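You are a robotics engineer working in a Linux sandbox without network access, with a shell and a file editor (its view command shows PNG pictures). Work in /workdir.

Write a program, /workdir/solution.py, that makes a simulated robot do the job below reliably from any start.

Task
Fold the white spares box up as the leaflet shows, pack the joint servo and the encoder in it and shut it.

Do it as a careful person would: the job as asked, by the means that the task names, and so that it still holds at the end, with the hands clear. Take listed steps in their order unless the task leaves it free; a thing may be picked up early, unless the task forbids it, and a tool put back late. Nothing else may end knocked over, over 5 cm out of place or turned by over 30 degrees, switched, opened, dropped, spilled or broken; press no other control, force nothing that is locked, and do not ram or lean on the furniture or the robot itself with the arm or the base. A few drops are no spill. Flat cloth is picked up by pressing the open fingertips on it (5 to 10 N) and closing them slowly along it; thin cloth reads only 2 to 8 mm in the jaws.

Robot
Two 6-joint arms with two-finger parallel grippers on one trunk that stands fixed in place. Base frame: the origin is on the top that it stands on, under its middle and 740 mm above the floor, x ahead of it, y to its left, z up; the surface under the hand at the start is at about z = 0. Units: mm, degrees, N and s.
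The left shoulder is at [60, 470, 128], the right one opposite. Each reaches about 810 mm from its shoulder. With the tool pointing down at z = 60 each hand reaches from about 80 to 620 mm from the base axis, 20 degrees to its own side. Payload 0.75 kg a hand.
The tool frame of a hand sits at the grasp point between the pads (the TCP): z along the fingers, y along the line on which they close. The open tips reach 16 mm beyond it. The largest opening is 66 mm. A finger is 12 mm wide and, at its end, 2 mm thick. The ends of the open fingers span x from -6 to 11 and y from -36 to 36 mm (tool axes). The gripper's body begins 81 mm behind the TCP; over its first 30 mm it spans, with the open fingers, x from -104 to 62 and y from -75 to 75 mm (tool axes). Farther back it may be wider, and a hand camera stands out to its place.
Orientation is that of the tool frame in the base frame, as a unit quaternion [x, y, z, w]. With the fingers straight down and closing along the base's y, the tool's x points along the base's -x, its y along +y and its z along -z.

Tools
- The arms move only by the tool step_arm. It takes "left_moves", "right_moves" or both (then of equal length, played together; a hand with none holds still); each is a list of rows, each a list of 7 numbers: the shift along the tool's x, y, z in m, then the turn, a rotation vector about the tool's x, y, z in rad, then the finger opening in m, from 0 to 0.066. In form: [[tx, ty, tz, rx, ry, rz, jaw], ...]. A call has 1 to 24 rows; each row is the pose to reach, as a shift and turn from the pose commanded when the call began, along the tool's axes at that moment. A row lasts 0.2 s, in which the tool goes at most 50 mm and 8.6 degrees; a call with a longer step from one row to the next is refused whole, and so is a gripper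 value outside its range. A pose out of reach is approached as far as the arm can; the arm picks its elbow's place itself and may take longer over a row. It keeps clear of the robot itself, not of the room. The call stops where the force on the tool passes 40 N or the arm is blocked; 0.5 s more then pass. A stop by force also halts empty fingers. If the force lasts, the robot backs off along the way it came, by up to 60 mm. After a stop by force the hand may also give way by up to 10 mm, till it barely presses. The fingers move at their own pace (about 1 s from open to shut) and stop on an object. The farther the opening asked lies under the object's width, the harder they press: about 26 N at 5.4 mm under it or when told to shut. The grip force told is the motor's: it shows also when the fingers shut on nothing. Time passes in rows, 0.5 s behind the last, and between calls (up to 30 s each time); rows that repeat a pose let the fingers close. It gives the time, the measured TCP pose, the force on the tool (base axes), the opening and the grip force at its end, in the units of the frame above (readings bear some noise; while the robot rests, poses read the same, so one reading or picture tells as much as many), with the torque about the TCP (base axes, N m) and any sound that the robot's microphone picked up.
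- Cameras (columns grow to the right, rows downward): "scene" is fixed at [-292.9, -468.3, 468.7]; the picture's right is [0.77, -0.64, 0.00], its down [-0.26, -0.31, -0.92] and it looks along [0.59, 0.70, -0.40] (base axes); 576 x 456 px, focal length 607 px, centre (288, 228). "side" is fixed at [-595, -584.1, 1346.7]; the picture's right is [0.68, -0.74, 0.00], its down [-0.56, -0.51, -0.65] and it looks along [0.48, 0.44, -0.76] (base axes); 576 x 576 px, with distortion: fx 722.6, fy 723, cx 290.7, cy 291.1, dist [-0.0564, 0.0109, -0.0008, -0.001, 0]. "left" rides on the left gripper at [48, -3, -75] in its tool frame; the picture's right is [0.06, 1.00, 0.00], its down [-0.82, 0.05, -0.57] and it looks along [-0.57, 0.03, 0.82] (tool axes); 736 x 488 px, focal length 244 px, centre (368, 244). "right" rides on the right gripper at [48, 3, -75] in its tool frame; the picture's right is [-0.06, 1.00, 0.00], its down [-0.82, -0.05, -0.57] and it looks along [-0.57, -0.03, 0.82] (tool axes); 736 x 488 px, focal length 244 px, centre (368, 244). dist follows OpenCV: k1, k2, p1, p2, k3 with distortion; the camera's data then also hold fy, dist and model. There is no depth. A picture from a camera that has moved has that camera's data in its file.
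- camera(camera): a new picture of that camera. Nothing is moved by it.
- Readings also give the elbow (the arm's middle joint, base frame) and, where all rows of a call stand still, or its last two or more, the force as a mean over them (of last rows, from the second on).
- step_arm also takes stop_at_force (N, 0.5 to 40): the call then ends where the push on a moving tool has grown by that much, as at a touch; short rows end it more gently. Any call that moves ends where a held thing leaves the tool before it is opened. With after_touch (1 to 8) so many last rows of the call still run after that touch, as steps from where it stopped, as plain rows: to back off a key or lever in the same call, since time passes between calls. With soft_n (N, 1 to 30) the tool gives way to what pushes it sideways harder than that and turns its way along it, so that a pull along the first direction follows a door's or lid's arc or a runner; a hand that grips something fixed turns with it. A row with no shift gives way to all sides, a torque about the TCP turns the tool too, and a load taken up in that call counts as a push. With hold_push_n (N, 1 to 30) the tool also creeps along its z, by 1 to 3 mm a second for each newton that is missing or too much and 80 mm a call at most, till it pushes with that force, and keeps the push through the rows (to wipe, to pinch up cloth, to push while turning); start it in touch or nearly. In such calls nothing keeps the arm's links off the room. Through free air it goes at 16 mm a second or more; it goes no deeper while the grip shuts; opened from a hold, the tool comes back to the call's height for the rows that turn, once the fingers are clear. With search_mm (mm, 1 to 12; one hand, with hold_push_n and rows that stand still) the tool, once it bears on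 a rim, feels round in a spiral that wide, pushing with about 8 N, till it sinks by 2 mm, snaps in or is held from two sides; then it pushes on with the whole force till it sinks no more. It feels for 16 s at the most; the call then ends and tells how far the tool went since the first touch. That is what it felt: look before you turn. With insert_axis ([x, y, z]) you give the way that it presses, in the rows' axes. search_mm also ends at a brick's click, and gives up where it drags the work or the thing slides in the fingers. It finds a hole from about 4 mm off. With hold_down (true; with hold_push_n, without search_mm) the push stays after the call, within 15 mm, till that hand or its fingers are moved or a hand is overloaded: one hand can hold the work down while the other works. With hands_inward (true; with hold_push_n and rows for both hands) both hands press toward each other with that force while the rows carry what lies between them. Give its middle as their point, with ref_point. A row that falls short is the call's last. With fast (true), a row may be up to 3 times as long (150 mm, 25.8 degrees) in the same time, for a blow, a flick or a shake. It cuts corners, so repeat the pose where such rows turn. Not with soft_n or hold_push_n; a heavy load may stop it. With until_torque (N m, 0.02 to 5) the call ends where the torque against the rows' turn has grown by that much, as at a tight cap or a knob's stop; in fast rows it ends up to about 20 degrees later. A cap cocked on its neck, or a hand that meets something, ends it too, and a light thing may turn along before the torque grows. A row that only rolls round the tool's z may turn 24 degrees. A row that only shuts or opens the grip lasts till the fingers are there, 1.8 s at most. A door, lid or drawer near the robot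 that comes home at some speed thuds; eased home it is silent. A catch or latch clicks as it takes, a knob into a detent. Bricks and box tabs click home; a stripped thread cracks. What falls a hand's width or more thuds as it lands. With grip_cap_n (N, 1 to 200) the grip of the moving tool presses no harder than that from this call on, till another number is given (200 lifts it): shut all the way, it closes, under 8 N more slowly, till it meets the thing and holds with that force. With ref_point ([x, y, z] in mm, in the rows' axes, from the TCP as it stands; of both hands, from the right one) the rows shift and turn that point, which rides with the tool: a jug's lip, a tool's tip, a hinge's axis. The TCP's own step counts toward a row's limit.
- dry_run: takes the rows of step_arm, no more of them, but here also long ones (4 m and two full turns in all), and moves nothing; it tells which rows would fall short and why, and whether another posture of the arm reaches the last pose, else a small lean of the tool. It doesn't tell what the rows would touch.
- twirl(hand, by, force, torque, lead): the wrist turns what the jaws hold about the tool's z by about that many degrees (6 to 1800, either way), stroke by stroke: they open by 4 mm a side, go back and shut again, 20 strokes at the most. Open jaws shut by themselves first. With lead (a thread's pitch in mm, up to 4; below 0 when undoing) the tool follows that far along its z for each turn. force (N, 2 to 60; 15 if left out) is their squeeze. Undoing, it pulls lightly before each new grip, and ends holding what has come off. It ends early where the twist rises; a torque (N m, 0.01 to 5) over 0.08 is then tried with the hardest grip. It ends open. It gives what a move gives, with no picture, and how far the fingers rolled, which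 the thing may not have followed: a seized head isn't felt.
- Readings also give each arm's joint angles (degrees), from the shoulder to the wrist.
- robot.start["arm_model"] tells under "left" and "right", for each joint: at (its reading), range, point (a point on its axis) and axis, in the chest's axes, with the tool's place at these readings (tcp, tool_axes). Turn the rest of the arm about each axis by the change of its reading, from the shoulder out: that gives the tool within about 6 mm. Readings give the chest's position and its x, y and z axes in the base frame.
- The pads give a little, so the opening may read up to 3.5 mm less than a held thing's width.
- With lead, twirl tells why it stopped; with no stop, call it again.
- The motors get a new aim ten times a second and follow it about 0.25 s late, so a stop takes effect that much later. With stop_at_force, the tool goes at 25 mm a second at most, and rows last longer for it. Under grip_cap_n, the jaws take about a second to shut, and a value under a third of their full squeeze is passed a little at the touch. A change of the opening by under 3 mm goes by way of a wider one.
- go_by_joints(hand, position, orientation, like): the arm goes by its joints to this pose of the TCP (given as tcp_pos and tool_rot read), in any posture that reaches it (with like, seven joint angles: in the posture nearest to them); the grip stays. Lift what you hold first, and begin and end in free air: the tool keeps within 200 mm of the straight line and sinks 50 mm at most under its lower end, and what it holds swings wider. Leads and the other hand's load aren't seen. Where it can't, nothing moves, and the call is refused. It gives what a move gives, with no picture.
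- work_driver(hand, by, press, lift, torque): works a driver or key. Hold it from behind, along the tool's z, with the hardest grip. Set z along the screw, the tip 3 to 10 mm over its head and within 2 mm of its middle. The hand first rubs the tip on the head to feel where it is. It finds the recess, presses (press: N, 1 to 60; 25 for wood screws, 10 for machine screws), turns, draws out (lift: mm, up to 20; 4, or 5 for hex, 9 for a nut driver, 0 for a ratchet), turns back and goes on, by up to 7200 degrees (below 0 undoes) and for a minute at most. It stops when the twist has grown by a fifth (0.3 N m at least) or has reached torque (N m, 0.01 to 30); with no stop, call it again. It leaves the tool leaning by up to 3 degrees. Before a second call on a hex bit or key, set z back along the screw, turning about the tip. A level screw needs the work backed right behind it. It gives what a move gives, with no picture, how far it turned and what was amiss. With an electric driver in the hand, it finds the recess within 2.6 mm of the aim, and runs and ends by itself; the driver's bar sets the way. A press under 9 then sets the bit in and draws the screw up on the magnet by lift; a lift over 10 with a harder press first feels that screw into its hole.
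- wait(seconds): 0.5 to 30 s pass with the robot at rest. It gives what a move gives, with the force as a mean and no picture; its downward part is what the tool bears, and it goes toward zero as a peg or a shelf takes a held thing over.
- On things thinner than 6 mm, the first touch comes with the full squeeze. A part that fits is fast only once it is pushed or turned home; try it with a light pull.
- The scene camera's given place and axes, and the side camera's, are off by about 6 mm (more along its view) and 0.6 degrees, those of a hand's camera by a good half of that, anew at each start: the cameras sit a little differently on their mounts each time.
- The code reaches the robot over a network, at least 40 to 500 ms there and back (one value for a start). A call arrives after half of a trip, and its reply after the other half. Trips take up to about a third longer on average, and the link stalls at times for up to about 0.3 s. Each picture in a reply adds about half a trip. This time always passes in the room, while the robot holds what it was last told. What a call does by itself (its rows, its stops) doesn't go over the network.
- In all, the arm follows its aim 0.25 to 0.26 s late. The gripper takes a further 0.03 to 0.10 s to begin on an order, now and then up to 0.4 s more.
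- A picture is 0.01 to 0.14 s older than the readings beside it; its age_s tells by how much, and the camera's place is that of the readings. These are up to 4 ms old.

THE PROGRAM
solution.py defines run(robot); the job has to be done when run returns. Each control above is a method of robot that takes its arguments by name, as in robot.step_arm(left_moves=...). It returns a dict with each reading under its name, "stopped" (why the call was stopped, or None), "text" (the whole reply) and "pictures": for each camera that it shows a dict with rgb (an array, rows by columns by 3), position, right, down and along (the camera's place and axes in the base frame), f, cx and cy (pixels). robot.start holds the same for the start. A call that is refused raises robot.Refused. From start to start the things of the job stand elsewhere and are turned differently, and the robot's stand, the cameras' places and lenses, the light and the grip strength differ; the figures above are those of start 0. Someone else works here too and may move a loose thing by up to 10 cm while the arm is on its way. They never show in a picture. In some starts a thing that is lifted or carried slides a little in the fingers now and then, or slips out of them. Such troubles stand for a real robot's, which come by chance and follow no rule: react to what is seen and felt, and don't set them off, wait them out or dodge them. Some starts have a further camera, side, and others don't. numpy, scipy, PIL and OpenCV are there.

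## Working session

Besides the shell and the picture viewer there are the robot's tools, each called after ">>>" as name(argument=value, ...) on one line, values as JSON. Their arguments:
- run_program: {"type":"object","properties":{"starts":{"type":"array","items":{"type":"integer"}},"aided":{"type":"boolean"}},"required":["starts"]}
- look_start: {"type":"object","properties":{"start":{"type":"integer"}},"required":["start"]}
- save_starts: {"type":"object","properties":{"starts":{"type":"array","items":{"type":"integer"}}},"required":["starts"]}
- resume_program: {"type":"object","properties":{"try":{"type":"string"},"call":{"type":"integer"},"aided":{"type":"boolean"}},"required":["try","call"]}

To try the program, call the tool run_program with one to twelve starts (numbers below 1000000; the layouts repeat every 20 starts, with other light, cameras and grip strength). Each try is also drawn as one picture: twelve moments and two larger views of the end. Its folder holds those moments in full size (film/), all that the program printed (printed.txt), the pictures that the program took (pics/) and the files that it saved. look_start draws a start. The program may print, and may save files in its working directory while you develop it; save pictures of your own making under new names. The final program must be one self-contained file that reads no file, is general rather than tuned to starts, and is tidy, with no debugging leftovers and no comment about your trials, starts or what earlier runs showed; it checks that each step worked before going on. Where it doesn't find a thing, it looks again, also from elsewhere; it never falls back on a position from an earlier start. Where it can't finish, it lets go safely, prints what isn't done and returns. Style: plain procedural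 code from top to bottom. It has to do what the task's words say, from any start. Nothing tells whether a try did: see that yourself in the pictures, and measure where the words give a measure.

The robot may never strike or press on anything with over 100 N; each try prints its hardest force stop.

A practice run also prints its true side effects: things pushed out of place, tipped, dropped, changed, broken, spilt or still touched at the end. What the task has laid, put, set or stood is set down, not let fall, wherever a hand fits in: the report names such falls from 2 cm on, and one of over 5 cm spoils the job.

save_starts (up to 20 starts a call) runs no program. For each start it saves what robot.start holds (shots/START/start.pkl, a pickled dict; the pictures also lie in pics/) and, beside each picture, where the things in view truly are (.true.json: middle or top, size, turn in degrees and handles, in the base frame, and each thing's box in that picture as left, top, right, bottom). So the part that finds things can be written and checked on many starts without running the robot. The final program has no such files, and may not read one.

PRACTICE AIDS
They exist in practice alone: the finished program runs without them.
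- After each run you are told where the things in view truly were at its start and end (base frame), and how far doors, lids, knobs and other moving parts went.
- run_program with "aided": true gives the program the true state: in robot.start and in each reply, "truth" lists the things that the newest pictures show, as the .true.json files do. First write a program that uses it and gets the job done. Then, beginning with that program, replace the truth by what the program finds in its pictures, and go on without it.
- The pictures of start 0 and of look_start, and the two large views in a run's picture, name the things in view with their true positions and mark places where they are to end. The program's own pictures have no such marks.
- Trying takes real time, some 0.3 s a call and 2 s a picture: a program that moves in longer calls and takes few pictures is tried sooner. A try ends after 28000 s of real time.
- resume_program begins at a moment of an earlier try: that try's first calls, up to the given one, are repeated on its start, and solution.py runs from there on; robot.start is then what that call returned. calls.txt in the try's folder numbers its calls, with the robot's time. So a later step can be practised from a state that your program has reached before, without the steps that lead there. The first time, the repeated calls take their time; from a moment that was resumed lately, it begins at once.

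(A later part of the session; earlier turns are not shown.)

```bash
cd /workdir; cat dev/task.py
```

```text
from itertools import product
from seeing import *

WORK_X, WORK_Y = 207.0, 40.0
WALL = 48.9


def spoke(degrees):
    return np.array([np.cos(np.radians(degrees)), np.sin(np.radians(degrees))])


def other(hand):
    return HANDS[1 - HANDS.index(hand)]


def back_off(robot):
    """Both hands set down what they carry, let go and draw back from wherever they are."""
    def attempt(hand, places, jaw, speed, **options):
        path = within_reach(hand, [(p, tip_pose(hand)[1], jaw, speed, np.zeros(3)) for p in places])
        try:
            if path:
                move(robot, hand, *path, **options)
        except Trouble as trouble:
            print("drawing back:", trouble)

    for hand in HANDS:
        if arms[hand]["jaw"] == 0 and arms[hand]["width"] > 15:
            attempt(hand, [tip_pose(hand)[0] * [1, 1, 0] + 7 * Z], 0, 25, stop_at_force=12)
        tip, R = tip_pose(hand)
        if tip[2] < 230:
            jaw = min(66, arms[hand]["width"] + 14)
            attempt(hand, [tip] * 3, jaw, 80)
            attempt(hand, [tip - 50 * R[:, 2], (tip - 60 * R[:, 2]) * [1, 1, 0] + 240 * Z], jaw, 80)


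# ---------------------------------------------------------------- the two parts

def short_of(place):
    """Where the right hand has room to turn on its way to a place."""
    return np.array([np.clip(place[0], 110, 310), min(place[1], 20), 130])


def grasp_for(part):
    """The place and turn of the fingertips that take a part most handily and clear of other things, and their pitch."""
    grip = part["p"] - 2 * (part["name"] == "servo") * turn(Z, part["yaw"])[:, 1] + (box["p"][2] + 6) * Z
    ring = np.array([[*(27 * spoke(a)), 20] for a in range(0, 360, 10)])
    things = np.vstack([outline(box["p"], box["yaw"])] + [items[name]["p"] + ring for name in items if name != part["name"]])
    slants = (0, 25, -25, 50, -50) if part["name"] == "encoder" else (0, 90)
    options = []
    for slant, side, pitch in product(slants, (90, -90), (0, -20, 17, -35)):
        yaw = (part["yaw"] + side + slant + 180) % 360 - 180
        R = posture(yaw) @ turn(Y, pitch)
        x, y, z = ((things - grip) @ R).T
        crowding = np.min([10 - 0.3 * z - abs(x), 38 - 0.36 * z - abs(y), -z], 0).max(initial=0)
        options.append((abs(yaw) / 180 + abs(pitch) / 15 + (pitch > 0) + abs(slant) / 25 + crowding / 2, R, pitch))
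    for _, R, pitch in sorted(options, key=lambda option: option[0]):
        if all(has_room("right", (p, R), max(355, grip[0] + 30)) for p in (grip, grip + 70 * Z, short_of(grip))):
            return grip, R, pitch
    raise Trouble(f"the hand has no room to take the {part['name']}")


def go_above(robot, grip, R):
    tip, turned = tip_pose("right")
    if np.linalg.norm((grip - tip)[:2]) > 30 or np.degrees(np.linalg.norm(to_vector(R @ turned.T))) > 30:
        move(robot, "right", (short_of(grip), R, 66, 150, np.zeros(3)))
    move(robot, "right", (grip + 70 * Z, R, 66, 120, np.zeros(3)))


def hover_over(robot, name):
    """Brings the open hand above a part, and goes after it till a picture from there shows it where the hand expects it."""
    for _ in range(5):
        expected = items[name]
        go_above(robot, *grasp_for(expected)[:2])
        seen = [part for part in spot_part([photograph(robot, "right")], name, expected["patterns"])
                if np.linalg.norm(part["p"] - expected["p"]) < 130]
        if not seen:
            tip, R = tip_pose("right")
            move(robot, "right", (short_of(tip), R, 66, 150, np.zeros(3)))
            find_parts(robot, [name])
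            continue
        items[name] = seen[0]
        robot.spotted(seen[0])  # dev
        if np.linalg.norm(seen[0]["p"] - expected["p"]) < 10:
            return
    raise Trouble(f"the {name} doesn't stay where it was seen")


def carry(robot, name, way, place, R_place):
    """Picks up the part under the hand, carries it by some places, turning it after the first, and sets it down."""
    grip, R, pitch = grasp_for(items[name])
    R_place = R_place @ turn(Y, pitch)
    place = place + 6 * Z
    none = np.zeros(3)

    def holds():
        robot.say('holds', 'right')  # dev
        if not 15 < arms["right"]["width"] < 58:
            raise Trouble(f"the {name} isn't in the fingers")

    go_above(robot, grip, R)
    items[name]["seen"] = False
    move(robot, "right", (grip + 40 * Z, R, 66, 80, none), (grip, R, 66, 40, none))
    if tip_pose("right")[0][2] > grip[2] + 7:
        raise Trouble(f"the fingers don't get down beside the {name}")
    move(robot, "right", *[(grip, R, 0, 40, none)] * 5, grip_cap_n=200)
    holds()
    legs = [[(grip + 30 * Z, R, 0, 60, none)], [(p + 6 * Z, R_place if k else R, 0, 90, none) for k, p in enumerate(way[:2])],
            [(p + 6 * Z, R_place, 0, 90, none) for p in way[2:]]]
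    for leg in filter(None, legs):
        try:
            move(robot, "right", *leg)
        finally:
            items[name]["p"] = tip_pose("right")[0] * [1, 1, 0]
        holds()
    move(robot, "right", (place + 12 * Z, R_place, 0, 70, none), (place, R_place, 0, 25, none), (place, R_place, 0, 25, -2 * Z))
    robot.say('set down', 'right')  # dev
    jaw = min(66, arms["right"]["width"] + 16)
    move(robot, "right", *[(place, R_place, jaw, 25, none)] * 4, (place + 25 * Z, R_place, jaw, 50, none), (place + 110 * Z, R_place, jaw, 150, none))


def work_place():
    return np.array([WORK_X, WORK_Y if state.get("latched") else state["clear y"], box["p"][2]])


def way_to_work_place():
    count = int(2 + abs(box["yaw"]) / 8 + np.linalg.norm(box["p"] - work_place()) / 60)
    return [(box["p"] + s * (work_place() - box["p"]), (1 - s) * box["yaw"]) for s in np.linspace(0, 1, count)]


def in_the_way(p):
    return any(np.linalg.norm((outline(place, yaw) - p)[:, :2], axis=1).min() < 62 or
               (abs((p - place) @ turn(Z, yaw) - [0, 100, 0])[:2] < [80, 190]).all() for place, yaw in way_to_work_place())


def make_room(robot):
    """Picks a work place clear of the leads, and sets the parts aside where they lie in the way of the blank."""
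    for _ in range(7):
        coloured, taken = map_table(find_parts(robot, PARTS))
        if "clear y" not in state:
            needs = [y + (215 if abs(x - WORK_X) < 95 else 160) for x, y, _ in coloured if abs(x - WORK_X) < 140]
            state["clear y"] = min(sorted(needs + [WORK_Y] * 5)[-5], 110)
            robot.log_line(f"clear y {state['clear y']}")  # dev
        blocking = [name for name in PARTS if in_the_way(items[name]["p"])]
        if not blocking:
            return
        name = min(blocking, key=lambda name: items[name]["p"][1])
        spots = [np.array([x, y, box["p"][2]]) for x, y in product(range(20, 300, 20), range(-300, -130, 20))]
        spots = [p for p in sorted(spots, key=lambda p: np.linalg.norm(p - [130, -200, 0]))
                 if (np.linalg.norm(taken - p, axis=1) < 55).sum() < 10 and has_room("right", (p, posture()))
                 and all(np.linalg.norm(p - items[n]["p"]) > 85 for n in PARTS if n != name)]
        spot = next((p for p in spots if not any(in_the_way(p + margin) for margin in (10 * X, 10 * Y))), None)
        if spot is None:
            raise Trouble(f"there is no free place to set the {name} aside")
        try:
            hover_over(robot, name)
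            carry(robot, name, [(3 * items[name]["p"] + spot) / 4 + 30 * Z, spot + 30 * Z], spot, posture())
        except Trouble as trouble:
            print(f"setting the {name} aside:", trouble)
            back_off(robot)
    raise Trouble("the parts could not be set aside")


def is_packed(name):
    x, y, _ = abs(in_box(items[name]["p"]))
    apart = np.linalg.norm(items["servo"]["p"] - items["encoder"]["p"]) > 39
    return items[name]["seen"] and max(x, y) < 48 and (x > 22 if name == "servo" else apart)


def pack(robot):
    """Puts the next part into the box."""
    name = next(name for name in PARTS if not is_packed(name))
    move(robot, "left", parked("left"))
    hover_over(robot, name)
    if is_packed(name):
        return
    x = 31 if name == "servo" else -32 * np.sign(in_box(items["servo"]["p"])[0])
    start, place, front = items[name]["p"], *(box["p"] + box["R"] @ p for p in ([x, 0, CARD], [x, -140, 0]))
    if (abs(in_box(start)) < 75).all():
        way = [start + 33 * Z, place + 30 * Z]
    else:
        way = [np.array([start[0], min(start[1], front[1]), front[2] + 30]), front + 30 * Z, front + 62 * Z, place + 59 * Z]
    carry(robot, name, way, place, box["R"] @ posture())


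# ---------------------------------------------------------------- the blank

def slide_blank(robot):
    """Both hands press on the blank and slide it to the work place."""
    way = way_to_work_place()
    leans = {hand: posture(0, 0, 25 * SIDE[hand]) for hand in HANDS}

    def pressing(hand, spot, pose, z=CARD + 1, speed=50, push=(0, 0, 0)):
        R = turn(Z, pose[1])
        return pose[0] + R @ [*spot, z], R @ leans[hand], 0, speed, np.array(push, float)

    strip = range(-170, 261, 20) if angle("front wall") < 5 else range(-20, 261, 20)
    across = (0, 25, -25, 50, -50) if angle("left side") + angle("right side") < 10 else (0,)
    spots = {hand: [np.array([x, y]) for x in across for y in strip
                    if all(has_room(hand, w := pressing(hand, (x, y), pose), max(355, way[0][0][0] + 120))
                           and np.linalg.norm((w[0] - arms[hand]["points"][0])[:2]) > 225 for pose in (way[0], way[-1]))]
             for hand in HANDS}
    pairs = [(min(a[1] - b[1], 260) - 0.5 * (abs(a[0]) + abs(b[0])) - 0.1 * abs(a[1] + b[1] - 80), *a, *b)
             for a in spots["left"] for b in spots["right"] if a[1] - b[1] >= 130]
    if not pairs:
        raise Trouble("the hands can't reach the blank to slide it")
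    spot = dict(zip(HANDS, np.reshape(max(pairs)[1:], (2, 2))))
    robot.log_line(f'spots {spot}')  # dev
    glide(robot, **{hand: [pressing(hand, spot[hand], way[0], z, speed) for z, speed in ((90, 200), (14, 110), (CARD + 1, 30))]
                    + [pressing(hand, spot[hand], way[0], push=-8 * Z)] for hand in HANDS})
    pull = {}
    for hand in HANDS:
        run = pressing(hand, spot[hand], way[-1])[0] - pressing(hand, spot[hand], way[0])[0]
        pull[hand] = 3 * run / max(np.linalg.norm(run), 5) - 8 * Z
    glide(robot, **{hand: [pressing(hand, spot[hand], pose, push=pull[hand]) for pose in way] for hand in HANDS})
    set_box(*way[-1])
    robot.say('dragged', *HANDS)  # dev
    glide(robot, **{hand: [pressing(hand, spot[hand], way[-1], z, speed) for z, speed in ((CARD + 1, 30), (14, 50), (90, 150))] for hand in HANDS})


def bring_to_work_place(robot, slack):
    for _ in range(5):
        if angle("back wall") > 20:
            return
        if any(in_the_way(part["p"]) for part in items.values()):
            make_room(robot)
            look(robot)
        if np.linalg.norm(box["p"] - work_place()) < slack and abs(box["yaw"]) < slack / 2.5:
            return
        try:
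            slide_blank(robot)
        except Trouble as trouble:
            print("sliding the blank:", trouble)
            back_off(robot)
        look(robot)


def hold_down(robot, hand, x, y, lean, jaw=60, yaw=90, pull=(0, 0)):
    """One hand presses the card to the table. Gives its way back up."""
    R = posture(-yaw * SIDE[hand], 0, lean * SIDE[hand])
    z = 4 if jaw == 0 else 6
    move(robot, hand, at(x, y, 100, R, jaw, 200), at(x, y, 16, R, jaw, 110), at(x, y, z, R, jaw, 30),
         at(x, y, z, R, jaw, 30, push=(*pull, -18.5)))
    return [at(x, y, z, R, jaw, 30), at(x, y, 16, R, jaw, 60), at(x, y, 100, R, jaw, 150)]


def crease_pose(hand, crease, outward, jaw, lean):
    """Poses, measured from a crease, of the pad that works the panel beyond it."""
    u = np.array([*outward, 0.0])
    flip = SIDE[hand] * u[0] + u[1]
    upright = np.c_[np.cross(flip * u, -Z), flip * u, -Z]

    def pose(out, z, push=(0, 0), speed=50, away=0):
        R = turn(X, -away * SIDE[hand]) @ turn(np.cross(u, Z), lean) @ upright
        return at(*(crease + out * u[:2]), z, R, jaw, speed, flip * jaw / 2, push[0] * u + push[1] * Z)
    return pose


def lift_edge(robot, hand, crease, outward, width, top):
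    """Presses a pad against the edge of a flat panel and lifts it till the crease gives."""
    pose = crease_pose(hand, crease, outward, 66, -5)
    move(robot, hand, pose(width + 7, 14, speed=120), pose(width + 7, 0, speed=30), pose(width + 7, 0, (0, -8)))
    move(robot, hand, pose(width, 0, (-12, -4), 15))
    for a in (15, 30, top):
        move(robot, hand, pose(*(width * spoke(a)), -11 * spoke(a) + 4 * spoke(a + 90), 20))
    robot.say('lifted', hand)  # dev
    move(robot, hand, pose(*(width * spoke(top - 11))), pose(57, 30))


def fold_side(robot, name):
    s = 1 if name == "right side" else -1
    y = 0 if s > 0 else 55
    crease, outward = np.array([76.5 * s, y]), (s, 0)
    wide, pose = crease_pose("left", crease, outward, 66, -5), crease_pose("left", crease, outward, 30, -10)
    move(robot, "left", at(90 * s, y + 120, 170, posture(-90, 0, 25), 66, 200))
    release = hold_down(robot, "right", -26 * s, y, 42, 0, pull=(5 * s, 0))
    move(robot, "left", wide(57, 100, speed=200, away=20), wide(57, 60, speed=200))
    if angle(name) < 10:
        lift_edge(robot, "left", crease, outward, WALL, 45)
    if angle(name) < 45:
        move(robot, "left", wide(WALL + 7, 14), wide(WALL + 7, 1, speed=30), wide(WALL - 4, 1, (-5, 0), 20))
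        move(robot, "left", *[crease_pose("left", crease, outward, jaw, lean)(*((WALL - 4) * spoke(a) - [0, 6]), -6 * spoke(a) + 4 * spoke(a + 90), 20)
                              for a, jaw, lean in ((20, 56, -6), (35, 42, -8), (50, 30, -10))])
        robot.say('raised', 'left')  # dev
    else:
        move(robot, "left", wide(45, 40), pose(42, 30))

    def behind(a, force):
        place = 0.8 * WALL * spoke(a) + CARD / 2 * (spoke(a - 90) + [0, 1])
        return pose(*place, force * spoke(a + 90), away=28 * min(1, (a - 45) / 50))

    move(robot, "left", pose(0.42 * WALL, 0.7 * WALL, (-5, 0), away=10), *[behind(a, 5) for a in (90, 110, 130)])
    move(robot, "left", behind(150, 12))
    move(robot, "left", behind(160, 15))
    robot.say('pushed', 'left', 'right')  # dev
    pause(robot, 6)
    move(robot, "left", *[behind(a, 0) for a in (130, 100, 75)], pose(0.5 * WALL, 80, speed=120, away=25), pose(0.5 * WALL, 170, speed=200, away=35))
    move(robot, "right", *release)


def fold_ears(robot, end):
    hand = "left" if end == "back" else "right"
    sy = SIDE[hand]
    release = hold_down(robot, other(hand), 0, -55 if end == "back" else 114, 34 if end == "back" else 30)
    move(robot, hand, at(0, 130 * sy, 120, posture(-90 * sy, 0, 15 * sy), 40, 200))
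    for sx, side in ((1, "right"), (-1, "left")):
        def pose(ear, jaw, rise=0, speed=60, wall=91):
            swing = turn(Y, sx * (90 - wall)) @ turn(Z, sx * sy * ear)
            place = [76.5 * sx, 78.2 * sy - 1.5, CARD / 2] + swing @ [0, 40 * sy, 27 + rise]
            return at(*place, swing @ posture(-90 * sy), jaw, speed)

        rest, wall = angle(f"{side} {end} ear"), angle(f"{side} side")
        if rest < GOALS[f"{side} {end} ear"][0]:
            move(robot, hand, pose(rest, 40, 60, 200, wall), pose(rest, 40, 0, 100, wall))
            move(robot, hand, *[pose(rest, 0, wall=wall)] * 4, grip_cap_n=200)
            if not 0.8 < arms[hand]["width"] < 4.5:
                raise Trouble(f"the {side} {end} ear isn't between the fingers")
            move(robot, hand, *within_reach(hand, [pose(a, 0) for a in [*np.linspace(rest, 141, 14)[1:], 146, 151, 155]]))
            robot.say('rolled', hand)  # dev
            pause(robot, 4 if end == "front" else 1)
            move(robot, hand, *[pose(a, 0) for a in (134, 113, 92)], pose(92, 24), pose(92, 24), pose(92, 24, 60, 100))
    move(robot, hand, at(0, 130 * sy, 120, posture(-90 * sy, 0, 15 * sy), 40, 200))
    move(robot, other(hand), *release)


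def fold_front_wall(robot):
    hinge = np.array([0, -83.1, CARD / 2])

    def pad(y, z, lean, jaw, speed=30, push=(0, 0), wall=90):
        """The place of the inner fingertip, for the wall upright or, turned with it, at another angle."""
        Q = turn(X, 90 - wall)
        return at(*(hinge + Q @ ([35, y, z] - hinge)), Q @ posture(0, 0, -lean), jaw, speed, jaw / 2, (0, *push))

    release = hold_down(robot, "left", -17, 10, 30, 0, 0, (0, -5))
    pose = crease_pose("right", np.array([-8, -83.1]), (0, -1), 30, -10)
    wall = angle("front wall")
    if wall < 20:
        move(robot, "right", pose(110, 90, speed=200))
        if angle("inner wall") < 10:
            lift_edge(robot, "right", np.array([-8, -135.6]), (0, -1), 50.3, 52)
        move(robot, "right", pose(110, 2), pose(100, 2, (-5, 0), 20))
        move(robot, "right", *[pose(out, z, (-3, 1)) for out, z in ((92, 20), (78, 42), (58, 60), (38, 72), (18, 78), (0, 80))])
        robot.say('curled', 'right')  # dev
        move(robot, "right", pose(18, 78), pose(70, 66), pose(90, 110, speed=100))
    rolling = [(-75, 64, 50, 16, (8, -6)), (-69, 59, 40, 22, (7, -8)), (-66.5, 52, 30, 22, (4, -9)), (-66, 43, 20, 22, (0, -7)),
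               (-60, 27, 8, 27, (-1, -5)), (-58, 14, 0, 27, (-1, -4)), (-58, 7, 0, 27, (-1, -2))]
    if angle("wall top") < 30:
        move(robot, "right", pad(-175, 90, 30, 16, 120), pad(-165, 50, 50, 16, 100))
        move(robot, "right", *[pad(y, z, 50, 16, 40) for y, z in ((-122, 50), (-100, 60), (-85, 64))])
    else:
        wall = np.clip(wall, 45, 90)
        move(robot, "right", pad(-70, 125, 10, 40, 150, wall=wall), pad(-58, 75, 20, 40, 100, wall=wall), pad(-54, 55, 20, 40, wall=wall))
        move(robot, "right", *[pad(-54 + 6 * s, 55 + 4 * s, 20 + 10 * s, 40, 40, wall=wall + s * (90 - wall)) for s in np.linspace(0, 1, 5)])
        robot.say('hooked', 'right')  # dev
        rolling = [(-66, 58, 30, 22, (4, -3))] + rolling[2:]
    for y, z, lean, jaw, push in rolling:
        move(robot, "right", pad(y, z, lean, jaw, 20, push))
        robot.say(f'roll {z}', 'right')  # dev
    state["clicked"] = False
    for z in (6.5, 5, 8, 5):
        move(robot, "right", pad(-58, z, 0, 27, 100), pad(-66, z, 0, 20, 20))
        move(robot, "right", *[pad(-79.6, z, 0, 0, push=(0, 2))] * 4, grip_cap_n=200)
        robot.say('pinched', 'right')  # dev
        closed = arms["right"]["width"] < 9.8
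        move(robot, "right", *[pad(-62 + 4 * (not closed), z, 0, 27)] * 3)
        if closed:
            move(robot, "right", pad(-66, 62, 0, 27, 100), pad(-78, 62, 0, 0), pad(-78, 62, 0, 0), pad(-78, 53, 0, 0))
            for force in (10, 18, 24):
                move(robot, "right", pad(-78, 53, 0, 0, push=(0, -force)))
            robot.say('pressed', 'right')  # dev
            move(robot, "right", pad(-78, 53, 0, 0), pad(-78, 64, 0, 0), pad(-66, 64, 0, 27), pad(-66, 64, 0, 27))
            if state["clicked"]:
                break
    state["latched"] = state["clicked"] or closed and state.get("pressed home")
    state["pressed home"] = closed
    move(robot, "right", pad(-60, 70, 0, 30, 100), pad(-100, 130, 0, 30, 100))
    move(robot, "left", *release)


def crease_back_wall(robot):
    """One hand pins the back wall while the other tips the tray up, so that this crease gives rather than the lid's."""
    hinge = np.array([0, 80.1, CARD / 2])

    def tipped(a, y, z=30, push=(0, 0), speed=50):
        Q = turn(X, -a)
        return at(*(hinge + Q @ ([0, y, z] - hinge)), posture(0, 0, -30), 0, speed, 0, Q @ [0, *push])

    release = hold_down(robot, "left", 0, 116, 35, pull=(0, -3))
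    move(robot, "right", tipped(0, -110, 80, speed=150), tipped(0, -95, speed=100), tipped(0, -87, speed=25), tipped(0, -87, push=(7, 0)))
    move(robot, "right", *[tipped(a, -87, push=(7, 1)) for a in range(2, 45, 6)])
    robot.say('tipped', 'right')  # dev
    pause(robot, 2)
    move(robot, "right", *[tipped(a, -87, push=(4, 0)) for a in (36, 28, 20)], tipped(20, -105), tipped(20, -125, 70, speed=120))
    move(robot, "left", *release)


def raise_back_wall(robot):
    R = turn(X, -35) @ turn(Y, 25) @ DOWN

    def ramp(a, out=0, speed=70):
        return at(*([10, 80.1 + out, 0] + np.r_[0, 241.4 * spoke(a)] + 22 * R[:, 2]), R, 40, speed, 20)

    release = hold_down(robot, "right", 0, -22, 22)
    rest = max(6, angle("back wall") + 0.8 * angle("lid") - 5)
    move(robot, "left", ramp(rest + 40, 40, 200), ramp(rest + 18, 45, 200), ramp(rest + 9, 32), ramp(rest, 26), ramp(rest, 0, 40))
    move(robot, "left", *[ramp(a) for a in np.linspace(rest, 100, 12)[1:]])
    robot.say('raised', 'left')  # dev
    pause(robot, 4)
    move(robot, "left", *[ramp(a, 0, 120) for a in (85, 70, 55, 42)], ramp(50, 60), ramp(68, 60, 150))
    move(robot, "right", *release)


def astride(name, angles, x, y, slant, flip, jaw, back=0, speed=80):
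    """A waypoint for fingers astride a panel, at a point of the flat blank, coming from the lid's end with a slant."""
    R, t = panel_frames(angles)[name]
    along = -np.array([*spoke(90 - slant), 0])
    tool = np.c_[np.cross(flip * Z, along), flip * Z, along]
    return at(*(R @ ([x, y, CARD / 2] - back * along) + t), R @ tool, jaw, speed)


def bend_on_lid(robot, name, grip, raised, there, back, wait):
    """The left hand takes a wing or the flap, lifts the lid with it and rolls it over its crease and back."""
    x, y, slant, flip = grip

    def pose(wall, fold, jaw, back=0, slant=slant):
        return astride(name, {"back wall": wall, "lid": angle("lid"), name: fold}, x, y, slant, flip, jaw, back)

    def catching(wall, back):
        return pose(wall, angle(name), 66, back, 0)[:1] + pose(raised, angle(name), 66, 0, slant / 5)[1:3] + (120, np.zeros(3))

    rest = angle("back wall")
    move(robot, "left", catching(rest + 15, 85), catching(rest, 50), catching(rest, 0), catching((rest + raised) / 2, 0), pose(raised, angle(name), 66))
    move(robot, "left", *[pose(raised, angle(name), 0)] * 5, grip_cap_n=200)
    robot.say('grip', 'left')  # dev
    if not 0.8 < arms["left"]["width"] < 4.5:
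        raise Trouble(f"the {name} isn't between the fingers")
    folds = np.linspace(angle(name), there[-1][1], 12)[1:]
    move(robot, "left", *[pose(np.interp(fold, *np.transpose(there)[::-1]), fold, 0) for fold in folds])
    robot.say('rolled', 'left')  # dev
    pause(robot, wait)
    move(robot, "left", *[pose(*step, 0) for step in back], *[pose(*back[-1], 30)] * 2, pose(*back[-1], 30, 80))


def fold_wings(robot):
    release = hold_down(robot, "right", 0, -22, 22)
    for s, name in ((1, "right lid wing"), (-1, "left lid wing")):
        if angle(name) < GOALS[name][0]:
            bend_on_lid(robot, name, (100 * s, 248, 23 * s, -s), 68, ((68, 25), (64, 100), (66, 162)), ((64, 140), (60, 118), (56, 95)), 4)
    move(robot, "right", *release)


def fold_flap(robot):
    release = hold_down(robot, "right", 0, -22, 22)
    bend_on_lid(robot, "lid flap", (0, 297, 15, -1), 60, ((60, 0), (52, 25), (42, 55), (36, 85)), ((38, 65), (40, 45)), 0.5)
    move(robot, "right", *release)


def shut_lid(robot):
    def front(y, z, lean=48, speed=60, push=(0, 0, 0)):
        return at(0, y, z, posture(0, 0, -lean), 0, speed, 0, push)

    def behind(wall, lid, along, lean, side=20, off=3.5, speed=70):
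        R, t = panel_frames({"back wall": wall, "lid": lid})["lid"]
        return at(*(R @ [0, 128.8 + along, CARD / 2 - off] + t), turn(X, -lean) @ turn(Y, side) @ DOWN, 62, speed, -31)

    def corner(gape, push=(0, 0, 0), y=80.6, z=42, speed=40):
        return at(0, y, z, posture(0, 0, gape + 8), 58, speed, 29, push)

    def on_flap(gape, fold, push=0, off=2.5, along=24):
        R, t = panel_frames({"back wall": 90, "lid": 90 - gape, "lid flap": fold})["lid flap"]
        return at(*(R @ [0, 281.7 + along, CARD / 2 - off] + t), posture(0, 0, -48), 0, 30, 0, (0, push, 0))

    wall = angle("back wall")
    move(robot, "right", front(-125, 100, 40, 200), front(-105, 34, speed=100), front(-87, 32, speed=40))
    move(robot, "left", behind(wall + 25, 0, 245, 30, speed=200), behind(wall + 13, 0, 245, 35, speed=150),
         behind(wall - 4, 0, 205, 40, off=25, speed=150), behind(wall + 3, 0, 135, 45, off=28))
    move(robot, "left", behind(60, 0, 130, 45), behind(80, 0, 105, 45, 10), behind(90, 8, 75, 42, 0), behind(90, 25, 62, 38, 0),
         behind(90, 42, 55, 34, 0, 2), behind(90, 52, 55, 31, 0, 2))
    robot.say('upright', 'left', 'right')  # dev
    move(robot, "left", corner(35, y=86, z=48), corner(22))
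    robot.say('lowered', 'left', 'right')  # dev
    move(robot, "right", front(-125, 40), front(-125, 120, speed=100), on_flap(22, 40, off=12)[:3] + (100, np.zeros(3)))
    for fold, force in ((52, 1), (65, 2), (80, 3), (95, 4), (102, 4)):
        glide(robot, right=[on_flap(22, fold, force)], left=[corner(22, (0, -force / 2, 0))])
    robot.say('flap in', 'left', 'right')  # dev
    for gape, fold, along in ((17, 102, 24), (12, 100, 24), (9, 97, 16)):
        glide(robot, right=[on_flap(gape, fold, 4, along=along)], left=[corner(gape, (0, -1.5, -2))])
    robot.say('entered', 'left', 'right')  # dev
    glide(robot, right=[front(-90, 70)], left=[corner(9, (0, 0, -2))])
    move(robot, "right", front(-80, 95, 35), front(-55, 85, 25), front(-55, 62, 25, 30))
    glide(robot, right=[front(-55, 54, 25, 20)], left=[corner(3)])
    robot.say('down', 'left', 'right')  # dev
    pause(robot, 5)
    move(robot, "left", corner(3, y=90, z=50), corner(10, y=100, z=130, speed=100))
    move(robot, "right", front(-55, 62, 25, 20), front(-80, 140, 25, 100))


# ---------------------------------------------------------------- the job

GOALS = {"right side": (87, 104), "left side": (87, 104), "right back ear": (74, 110), "left back ear": (74, 110),
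         "right front ear": (85, 110), "left front ear": (85, 110), "right lid wing": (84, 115), "left lid wing": (84, 115)}


def between(goals):
    return all(low <= angle(name) <= high for name, (low, high) in goals.items())


def goals_of(word):
    return {name: goal for name, goal in GOALS.items() if word in name}


def look_at_all(robot, *outcomes):
    views = look(robot, *outcomes)
    items.update({name: part for name in PARTS for part in spot_part(views, name)[:1]})
    state["gape"] = lid_gape(views) if angle("back wall") > 70 else 90
    robot.log_line(f"   gape {state['gape']} " + str([(n, in_box(items[n]["p"])[:2], items[n]["seen"]) for n in PARTS]))  # dev


def side_up(side):
    return {f"{side} side": 93, f"{side} front ear": -37, f"{side} back ear": -37}


def both(name, degrees):
    return {f"{side} {name}": degrees for side in HANDS}


# Each step: its words, its moves, how the folds may stand afterward, and the test that it is done.
STEPS = [
    ("fold the right side up", fold_side, ["right side"], [side_up("right")], lambda: between(goals_of("right side"))),
    ("fold the left side up", fold_side, ["left side"], [side_up("left")], lambda: between(goals_of("left side"))),
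    ("fold the back ears in", fold_ears, ["back"], [both("back ear", 85) | both("side", 91)], lambda: between(goals_of("back ear"))),
    ("fold the front ears in", fold_ears, ["front"], [both("front ear", 90)], lambda: between(goals_of("front ear"))),
    ("roll the front wall over", fold_front_wall, [],
     [TRAY] + [dict(zip(TRAY, folds)) for folds in ((37, 11, 44), (50, 54, 45), (25, 30, 35))],
     lambda: state.get("latched") and angle("front wall") > 80),
    ("crease the back wall", crease_back_wall, [], [{"floor": 0, "back wall": 15, "lid": 0}], lambda: angle("back wall") > 7),
    ("raise the back wall", raise_back_wall, [], [{"floor": 0, "back wall": 40, "lid": 5}], lambda: angle("back wall") > 30),
    ("fold the wings in", fold_wings, [], [both("lid wing", 88) | {"lid flap": -3}], lambda: between(goals_of("wing"))),
    ("fold the flap in", fold_flap, [], [{"lid flap": 43, "back wall": 37}], lambda: angle("lid flap") > 30),
    ("pack the servo", pack, [], [], lambda: is_packed("servo")),
    ("pack the encoder", pack, [], [], lambda: is_packed("servo") and is_packed("encoder")),
    ("shut the lid", shut_lid, [], [{"floor": 0, "back wall": 87.5, "lid": 92.5, "lid flap": 87}, {"back wall": 55, "lid": 50, "lid flap": 55}],
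     lambda: state["gape"] <= 5 and min(angle("lid flap"), angle("left lid wing"), angle("right lid wing")) > 55),
]


def work_through(robot, first=0, last=99):
    for words, action, arguments, outcomes, done in STEPS[first:last]:
        for attempt in range(4):
            if done():
                break
            if attempt == 3:
                raise Trouble(f"could not {words}")
            bring_to_work_place(robot, 14)
            robot.check(words)  # dev
            try:
                action(robot, *arguments)
            except Trouble as trouble:
                print(f"while trying to {words}:", trouble)
                robot.say(f'TROUBLE {trouble}', *HANDS)  # dev
                back_off(robot)
            look_at_all(robot, *outcomes)
        state["left to do"].remove(words)


def set_out(robot):
    anchor(robot)
    locate_blank(robot)
    calibrate_on_blank(robot)
    make_room(robot)
    look(robot)
    bring_to_work_place(robot, 7)
    calibrate_on_blank(robot)
    look_at_all(robot)


def run(robot):
    set_up_arms(robot.start)
    items.clear()
    box.update(angles={}, loose=set())
    state.clear()
    state.update({"groups": [], "left to do": [step[0] for step in STEPS]})
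    try:
        set_out(robot)
        work_through(robot)
    except Trouble as trouble:
        back_off(robot)
        print(f"gave up: {trouble}. Not done: {', '.join(state['left to do'])}.")
    else:
        print("The box is folded, packed and shut.")
```

```bash
cd /workdir; cat dev/motion.py; cat dev/seeing.py; cat merge.py
```

```text
import re

import cv2
import numpy as np
from scipy.spatial.transform import Rotation as Rot

# ---------------------------------------------------------------- the arms

HANDS = ("left", "right")
X, Y, Z = np.eye(3)
DOWN = np.diag([-1.0, 1.0, -1.0])
TIP = np.array([3.0, 0.0, 16.0])
HULL = np.array([(x, y * s, z) for s in (-1, 1) for x, y, z in
                 ((22, 75, -81), (-22, 75, -81), (64, 20, -72), (-118, 23, -92), (-118, 23, -145), (-70, 23, -92))])
USED = [0, 1, 3, 4, 5, 6]
STIFFNESS = np.array([150.0, 190.0, 290.0, 70.0, 50.0, 10.0])

arms = {}
box = {}
state = {}


def turn(axis, degrees):
    return cv2.Rodrigues(np.radians(degrees) * np.asarray(axis, float))[0]


def from_vector(v):
    return cv2.Rodrigues(np.asarray(v, float))[0]


def to_vector(R):
    return Rot.from_matrix(R).as_rotvec()


def forward(hand, q):
    arm = arms[hand]
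    R, t, axes, points = np.eye(3), np.zeros(3), [], []
    for axis, point, angle in zip(arm["axes"], arm["points"], q - arm["at"]):
        axes.append(R @ axis)
        points.append(R @ point + t)
        Q = turn(axis, angle)
        t, R = t + R @ (point - Q @ point), R @ Q
    return R @ arm["tcp"] + t, R @ arm["tool"], np.array(axes), np.array(points)


def inverse(hand, p, R, q):
    q = np.array(q, float)
    for _ in range(40):
        here, Q, axes, points = forward(hand, q)
        miss = np.r_[p - here, 200 * to_vector(R @ Q.T)]
        if np.linalg.norm(miss) < 0.01:
            break
        J = np.c_[np.cross(axes, here - points), 200 * axes].T
        step = np.degrees(np.linalg.solve(J.T @ J + 9 * np.eye(6), J.T @ miss))
        q += step * min(1.0, 20 / abs(step).max())
        q[2] = max(q[2], 4)
    return q


def note(reply):
    for hand in HANDS:
        arm = arms[hand]
        p, R = np.array(reply[hand + "_tcp_pos"]), Rot.from_quat(reply[hand + "_tool_rot"]).as_matrix()
        arm["read"] = p, R
        arm["q"] = inverse(hand, p, R, np.array(reply[hand + "_joint angles"])[USED])
        arm["width"] = reply[hand + "_grip_width"]
        arm["force"] = np.array(reply[hand + "_wrist_force"])  # dev
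    state["clicked"] = state.get("clicked") or "click" in str(reply.get("heard"))
    return reply


def set_up_arms(start):
    chest, chest_axes = np.array(start["chest position"]), np.array(start["chest axes"])
    for hand in HANDS:
        m = start["arm_model"][hand]
        axes = np.array(m["axis"])[USED] @ chest_axes
        arms[hand] = dict(
            at=np.array(m["at"])[USED], limits=np.array(m["range"])[USED],
            axes=axes / np.linalg.norm(axes, axis=1)[:, None],
            points=np.array(m["point"])[USED] @ chest_axes + chest,
            tcp=np.array(m["tcp"]) @ chest_axes + chest,
            tool=Rot.from_matrix((np.array(m["tool_axes"]) @ chest_axes).T).as_matrix(),
            offset=np.zeros(6), mount=np.zeros(6), contrast=0.22, jaw=66.0, push=np.zeros(3))
    note(start)
    for arm in arms.values():
        arm["sent"] = arm["read"]


def tip_pose(hand, q=None):
    p, R = forward(hand, (arms[hand]["q"] if q is None else q) + arms[hand]["offset"])[:2]
    return p + R @ TIP, R


def anchor(robot):
    """Rows count from the commanded pose, which no reading tells. This sets it to a known one."""
    for hand in HANDS:
        arm = arms[hand]
        q = arm["aim"] if "aim" in arm else arm["q"]
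        p, R = arm["read"]
        try:
            note(robot.go_by_joints(hand=hand, position=p.tolist(), orientation=Rot.from_matrix(R).as_quat().tolist()))
        except robot.Refused as refusal:
            print(f"the {hand} hand stays as it is:", refusal)
        else:
            arm["sent"] = p, R
        arm["aim"] = inverse(hand, p, R, q)
    state["adrift"] = False


def posture(yaw=0, x=0, y=0):
    """Fingers down, turned by yaw about the vertical, the wrist leaning toward +x and +y by so many degrees."""
    return from_vector(np.radians([-y, x, 0.0])) @ turn(Z, yaw) @ DOWN


def at(x, y, z, R, jaw=0, speed=100, offset=0, push=(0, 0, 0)):
    """A waypoint in the box's frame, for the point between the fingertips that lies offset along the closing line."""
    tip = np.array([x, y, z], float) - offset * R[:, 1]
    return box["p"] + box["R"] @ tip, box["R"] @ R, jaw, speed, box["R"] @ push


class Trouble(Exception):
    pass


def solve(hand, tip, R, near, slack=0.5):
    """The joint readings that put the fingertips there, give or take some mm and degrees, or None if the arm can't."""
    arm = arms[hand]
    free = inverse(hand, tip - R @ TIP, R, near + arm["offset"]) - arm["offset"]
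    q = np.clip(free, arm["limits"][:, 0] + 1.5, arm["limits"][:, 1] - 1.5)
    return q if max(abs(q - free).max(), np.linalg.norm(tip_pose(hand, q)[0] - tip)) < slack else None


def joints_for(hand, waypoint):
    tip, R = waypoint[:2]
    q = inverse(hand, tip - R @ TIP, R, arms[hand]["aim"])
    return np.r_[q[:5], (q[5] + 180) % 360 - 180]


def has_room(hand, waypoint, ahead=355):
    """Whether the hand gets there, clear of the robot's stand and base and of a leaflet that may lean back from x = ahead."""
    (tip, R), q = waypoint[:2], joints_for(hand, waypoint)
    corners = tip + (HULL - TIP) @ R.T
    from_stand = corners[:, :2] + np.outer(np.maximum(corners[:, 2] - 80, 0), [0.26, 0])
    return (solve(hand, tip, R, q) is not None and q[2] > 20 and abs(q[5]) < 155
            and (corners @ [1, 0, -0.51]).max() < ahead and np.linalg.norm(from_stand, axis=1).min() > 58
            and np.linalg.norm(tip[:2]) > 80 and np.linalg.norm((tip - arms[hand]["points"][0])[:2]) > 175)


def within_reach(hand, path):
    """The first part of a path, as far as the arm's joints can follow it."""
    q = arms[hand]["aim"]
    for k, (tip, R, *_) in enumerate(path):
        q = solve(hand, tip, R, q)
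        if q is None:
            return path[:k]
    return path


def command(hand, q, trend, push):
    """The pose to ask for so that soft joints with friction get to q and the fingertips push with that force."""
    p, R, axes, points = forward(hand, q)
    wrist = p - 200 * R[:, 2]
    weights = [(1, 0.8, (points[1] + points[2]) / 2), (2, 0.7, (points[2] + wrist) / 2), (5, 0.9, p - R @ [10, 0, 110])]
    load = sum((np.arange(6) <= joint) * mass * (np.cross(place - points, -9.81e-3 * Z) * axes).sum(1)
               for joint, mass, place in weights)
    sag = load * [0, 0.187, 0.1, 0.6, 0.4, 0]
    stiction = np.array([0.17, 0.43 + 0.11 * abs(load[1]), 0.52, 0.14, 0.21, 0.15])
    torque = (np.cross(p + R @ TIP - points, push) * axes).sum(1) / 1000
    return forward(hand, q - sag + stiction * trend * (1 - 0.025 * np.linalg.norm(push)) + np.degrees(torque / STIFFNESS))[:2]


def rotation_between(hand, start, goal):
    """Splits a turn into a swing of the fingers' direction and a twist about it that keeps the wrist within its range."""
    R0, R = start[1], goal[1]
    normal = np.cross(R0[:, 2], R[:, 2])
    swing = normal * np.arctan2(np.linalg.norm(normal), R0[:, 2] @ R[:, 2]) / (np.linalg.norm(normal) + 1e-12)
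    twist = np.degrees(to_vector((from_vector(swing) @ R0).T @ R)[2])
    if abs(twist) > 90:
        sense = np.sign(arms[hand]["axes"][5] @ arms[hand]["tool"][:, 2])
        roll = sense * (joints_for(hand, goal)[5] - joints_for(hand, start)[5])
        twist += 360 * round((roll - twist) / 360)
    return swing, twist


def row_poses(paths):
    """Cuts paths of waypoints (tip, turn, jaw, speed, push), played together, into poses a row apart."""
    poses = {hand: [] for hand in paths}
    last = {hand: tip_pose(hand, arms[hand]["aim"]) + (arms[hand]["push"],) for hand in paths}
    for leg in range(max(len(path) for path in paths.values())):
        goals = {hand: path[min(leg, len(path) - 1)] for hand, path in paths.items()}
        turns, count = {}, 1
        for hand, (p, R, jaw, speed, push) in goals.items():
            p0, R0, push0 = last[hand]
            swing, twist = turns[hand] = rotation_between(hand, last[hand], goals[hand])
            count = max(count, np.linalg.norm(p - p0) / (0.2 * speed), np.linalg.norm(push - push0) / 5,
                        np.hypot(np.degrees(np.linalg.norm(swing)), twist) / 7)
        count = int(np.ceil(count - 0.01))
        for hand, (p, R, jaw, _, push) in goals.items():
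            (p0, R0, push0), (swing, twist) = last[hand], turns[hand]
            for s in np.arange(1, count + 1) / count:
                between = from_vector(s * swing) @ R0 @ turn(Z, s * twist)
                poses[hand].append((p0 + s * (p - p0), between, jaw, push0 + s * (push - push0), 25 if s < 1 else 0.5))
            last[hand] = p, R, push
    return poses


def one_row_toward(pose, last):
    shift, swing = pose[0] - last[0], to_vector(pose[1] @ last[1].T)
    share = 1 / max(1, np.linalg.norm(shift) / 48, np.degrees(np.linalg.norm(swing)) / 8.2)
    return last[0] + share * shift, from_vector(share * swing) @ last[1]


def glide(robot, **paths):
    """Leads one hand or both along their paths. A hand without one keeps its place and its push."""
    options = {k: paths.pop(k) for k in list(paths) if k not in HANDS}
    plans = {}
    for hand, poses in row_poses(paths).items():
        q, trend, plans[hand] = arms[hand]["aim"], np.zeros(6), []
        for tip, R, jaw, push, slack in poses + poses[-1:]:
            before, q = q, solve(hand, tip, R, q, slack)
            if q is None:
                raise Trouble(f"the {hand} hand can't reach {tip.round()}")
            trend = np.clip(trend + (q - before) / 0.15, -1, 1)
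            plans[hand].append(dict(sent=command(hand, q, trend, push), aim=q, jaw=jaw, push=push))
        plans[hand].append(dict(plans[hand][-1], sent=command(hand, q, 0, push)))
    done, total = 0, len(plans[hand])
    while done < total:
        count = -(-(total - done) // -(-(total - done) // 24))
        before = {hand: dict(arms[hand]) for hand in HANDS}
        rows, sent = {hand + "_moves": [] for hand in plans}, {}
        for hand, plan in plans.items():
            p0, R0 = sent[hand] = arms[hand]["sent"]
            for row in plan[done:done + count]:
                p, R = sent[hand] = one_row_toward(row["sent"], sent[hand])
                rows[hand + "_moves"].append(np.r_[(p - p0) @ R0 / 1000, to_vector(R0.T @ R), row["jaw"] / 1000].tolist())
        try:
            reply = note(robot.step_arm(**rows, **options))
        except robot.Refused as refusal:
            raise Trouble(refusal)
        hitch = " ".join(str(value) for key, value in reply.items() if (key == "stopped" or "out of reach" in key) and value)
        if not hitch:
            for hand, plan in plans.items():
                arms[hand].update(plan[done + count - 1], sent=sent[hand])
            done += count
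            continue
        # A stop makes both arms take the place where they were as their command.
        robot.log_line('   hitch ' + hitch[:200])  # dev
        state["adrift"] = True
        slip = re.match(r"stopped in row (\d+).*held thing left", hitch)
        row = max(0, int(slip[1]) - 3) if slip else 0
        for hand in HANDS:
            if slip and hand in plans and row:
                place = forward(hand, plans[hand][done + row - 1]["aim"])[:2]
            else:
                place = (arms[hand] if hand in plans and not slip else before[hand])["read"]
            plans.setdefault(hand, [{key: before[hand][key] for key in ("sent", "aim", "jaw", "push")}] * total)
            arms[hand].update(sent=place, aim=arms[hand]["q"], push=np.zeros(3))
        if not slip:
            raise Trouble(hitch)
        done += row + 1
    robot.mark()  # dev


def move(robot, hand, *path, **options):
    glide(robot, **{hand: path}, **options)


def pause(robot, seconds):
    note(robot.wait(seconds=seconds))
from vision import *

# ---------------------------------------------------------------- looking

SIDE = {"left": 1, "right": -1}
PARTS = ("servo", "encoder")
TRAY = {"front wall": 89.5, "wall top": 88, "inner wall": 92, "right front ear": 90, "left front ear": 90}
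LID = {"floor", "back wall", "lid", "right lid wing", "left lid wing", "lid flap"}
items = {}


def angle(name):
    return box["angles"].get(name, 0)


def in_box(p):
    return (p - box["p"]) @ box["R"]


def outline(place, yaw):
    """Points along the edges of the box, folded as it is, if it stood at that place."""
    R, t = stacked_frames(box["angles"])
    return place + (np.einsum("nij,nj->ni", R[EDGE_PANEL], EDGE_POINT) + t[EDGE_PANEL]) @ turn(Z, yaw).T


def hovering(hand, target, R, height=170):
    """A waypoint from which the hand looks at a place, as near to it as the room allows."""
    tip = target - height * R[:, 2]
    tip[0] = np.clip(tip[0], 170, 300)
    tip[1] = np.clip(tip[1], *((30, 290) if hand == "left" else (-250, 60)))
    for _ in range(30):
        if has_room(hand, (tip, R), 400):
            break
        tip += 0.06 * (np.array([230, 200 * SIDE[hand], 200]) - tip)
    return tip, R, 66, 200, np.zeros(3)


def parked(hand):
    return np.array([250.0, 290.0 * SIDE[hand], 250.0]), posture(), 66, 200, np.zeros(3)


def locate_blank(robot):
    """Finds the flat blank roughly, in the first pictures or else in new ones."""
    views = [make_view(name, picture) for name, picture in robot.start["pictures"].items()]
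    for x in (200, 300, None):
        score, place, yaw = find_blank(views)
        robot.log_line(f"blank {score:.2f} {place} {yaw}")  # dev
        if score > 0.3:
            set_box(place, yaw)
            return
        if x is None:
            raise Trouble("the blank is not to be seen")
        glide(robot, **{hand: [hovering(hand, np.array([x, 50.0 + 150 * SIDE[hand], 0]), posture(), 260)] for hand in HANDS})
        views = [photograph(robot, name) for name in (*HANDS, "scene")]


def calibrate_on_blank(robot):
    """Both hands look at the flat blank from several sides, which tells how far their readings are off."""
    views = []
    glide(robot, left=[parked("left")], right=[parked("right")])
    for hand, places in (("left", (120, 60, 0, -40, 40)), ("right", (-60, -90, -40, -100, -20))):
        s = SIDE[hand]
        for along, yaw, lean_x, lean_y in zip(places, (-75, -35, 0, 40, 80), (0, 20, -20, 10, -10), (25, 5, 15, 30, 10)):
            move(robot, hand, hovering(hand, box["p"] + box["R"] @ [0, along, 0], posture(s * yaw, lean_x, s * lean_y)))
            view = photograph(robot, hand)
            if match_blank(view, box["p"], box["yaw"]):
                views.append(view)
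        move(robot, hand, parked(hand))
    if min(sum(view["name"] == hand for view in views) for hand in HANDS) < 2:
        raise Trouble("the hands' cameras don't make out the blank")
    state["groups"].append(views)
    miss = calibrate(state["groups"])
    robot.log_line(f"calibrated {''.join(v['name'][0] for v in views)} {miss:.2f} {box['p']} {box['yaw']:.1f}")  # dev
    robot.set_gauge()  # dev


def stand_back(robot, yaw, ahead, shift):
    left = hovering("left", box["p"] + box["R"] @ [shift, ahead, 0], posture(-yaw), 260)
    right = hovering("right", np.array([box["p"][0] + shift, left[0][1] - 285, 0]), posture(yaw, 0, -8), 260)
    glide(robot, left=[left], right=[right])
    if state.get("adrift"):
        anchor(robot)
        glide(robot, left=[left], right=[right])


def look(robot, *outcomes):
    """Measures the box's place and folds, which may be as before or as in one of the outcomes. Gives the pictures."""
    box["loose"].update(*outcomes)
    if state.get("latched") and angle("front wall") > 80:
        box["angles"].update(TRAY)
        box["loose"] &= LID
    guesses = [np.r_[[outcome.get(name, angle(name)) for name in PANELS], box["p"][:2], box["yaw"]] for outcome in ({}, *outcomes)]
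    for shift in (0, 60, -45):
        views = []
        for yaw, ahead, aside in ((90, 215, 0), (0, 165, 25)):
            stand_back(robot, yaw, ahead, aside + shift)
            views += [photograph(robot, hand) for hand in HANDS]
        robot.before_fit(guesses, box["loose"])  # dev
        shape, share = fit_shape(views, guesses, box["loose"])
        robot.after_fit(shape, share)  # dev
        if share > 0.7:
            box["angles"] = dict(zip(PANELS, shape))
            set_box([*shape[-3:-1], box["p"][2]], shape[-1])
            return views
    raise Trouble("the box can't be made out")


def find_parts(robot, names):
    """Looks over the table for parts, from more and more places. Gives the pictures."""
    move(robot, "left", parked("left"))
    views, missing = [], list(names)
    for x, y, yaw, lean in ((135, -175, 0, 15), (240, -150, 0, -5), (330, -130, 0, -25), (220, 10, 0, 0),
                            (200, -60, 80, 0), (200, -280, 0, 0), (330, -200, 50, -15), (120, -220, 70, 25)):
        move(robot, "right", (np.array([x, y, 240.0]), posture(yaw, lean, -10), 66, 200, np.zeros(3)))
        views.append(photograph(robot, "right"))
        if len(views) >= 3:
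            for name in list(missing):
                for part in spot_part(views, name)[:1]:
                    items[name] = part
                    missing.remove(name)
                    robot.spotted(part)  # dev
            if not missing:
                return views
    for name in missing:
        seen = [part for part in spot_part(views, name, TUMBLED) if name in items and np.linalg.norm(part["p"] - items[name]["p"]) < 160
                and all(np.linalg.norm(part["p"] - items[n]["p"]) > 35 for n in items if n != name)]
        seen = [part for part in seen if sum(np.linalg.norm(part["p"] - again["p"]) < 18 for again in seen) > 1]
        if not seen:
            raise Trouble(f"the {name} is not to be seen")
        items[name] = seen[0]
        robot.spotted(seen[0])  # dev
    return views


def map_table(views):
    """The places in front of the box where coloured things lie, and those where no bare table shows."""
    grid = table_grid(2, (-60, -380), (400, 0)) + (box["p"][2] + 2) * Z
    coloured = np.nansum([from_above(view, colour, grid) > 0.5 for view in views for colour in ("warm", "blue")], 0) > 0
    covered = np.nansum([from_above(view, "table", grid) > 0.5 for view in views], 0) == 0
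    known = np.min([np.linalg.norm((grid - part["p"])[..., :2], axis=-1) for part in items.values()], 0) < 50
    known |= cKDTree(outline(box["p"], box["yaw"])).query(grid)[0] < 10
    return grid[coloured & ~known], grid[(coloured | covered) & ~known]
import re,sys
HEAD='''"""Folds the white spares box as its leaflet shows, packs the joint servo and the encoder in it and shuts it.

Both hands first look at the flat blank, which tells how far their readings are off. The blank is slid to a place
that both reach, and folded panel by panel. Card springs back, so each crease is bent past its final angle. After each
step a jointed model of the box is fitted to new pictures, and a step that did not work is taken again.

Units are mm, degrees and N. The box's frame lies on the table under the middle of its floor, with x toward its right
side and y toward its lid. A waypoint is (place of the fingertips, turn of the tool, opening, speed, push).
"""
import re
from itertools import combinations, product

import cv2
import numpy as np
from scipy.ndimage import gaussian_filter1d, map_coordinates, maximum_filter1d
from scipy.optimize import least_squares
from scipy.spatial import cKDTree
from scipy.spatial.transform import Rotation as Rot
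'''
out=HEAD
for name in ('motion','vision','seeing','task'):
    lines=[l for l in open(f'/workdir/dev/{name}.py').read().split('\n') if not l.endswith('# dev') and not re.match(r'(import|from) ',l)]
    out+='\n\n'+'\n'.join(lines).strip('\n')+'\n'
out=out.replace('def work_through(robot, first=0, last=99):','def work_through(robot):').replace('STEPS[first:last]','STEPS')
open(sys.argv[1] if len(sys.argv)>1 else '/workdir/solution.py','w').write(out)
compile(out,'solution','exec')
```

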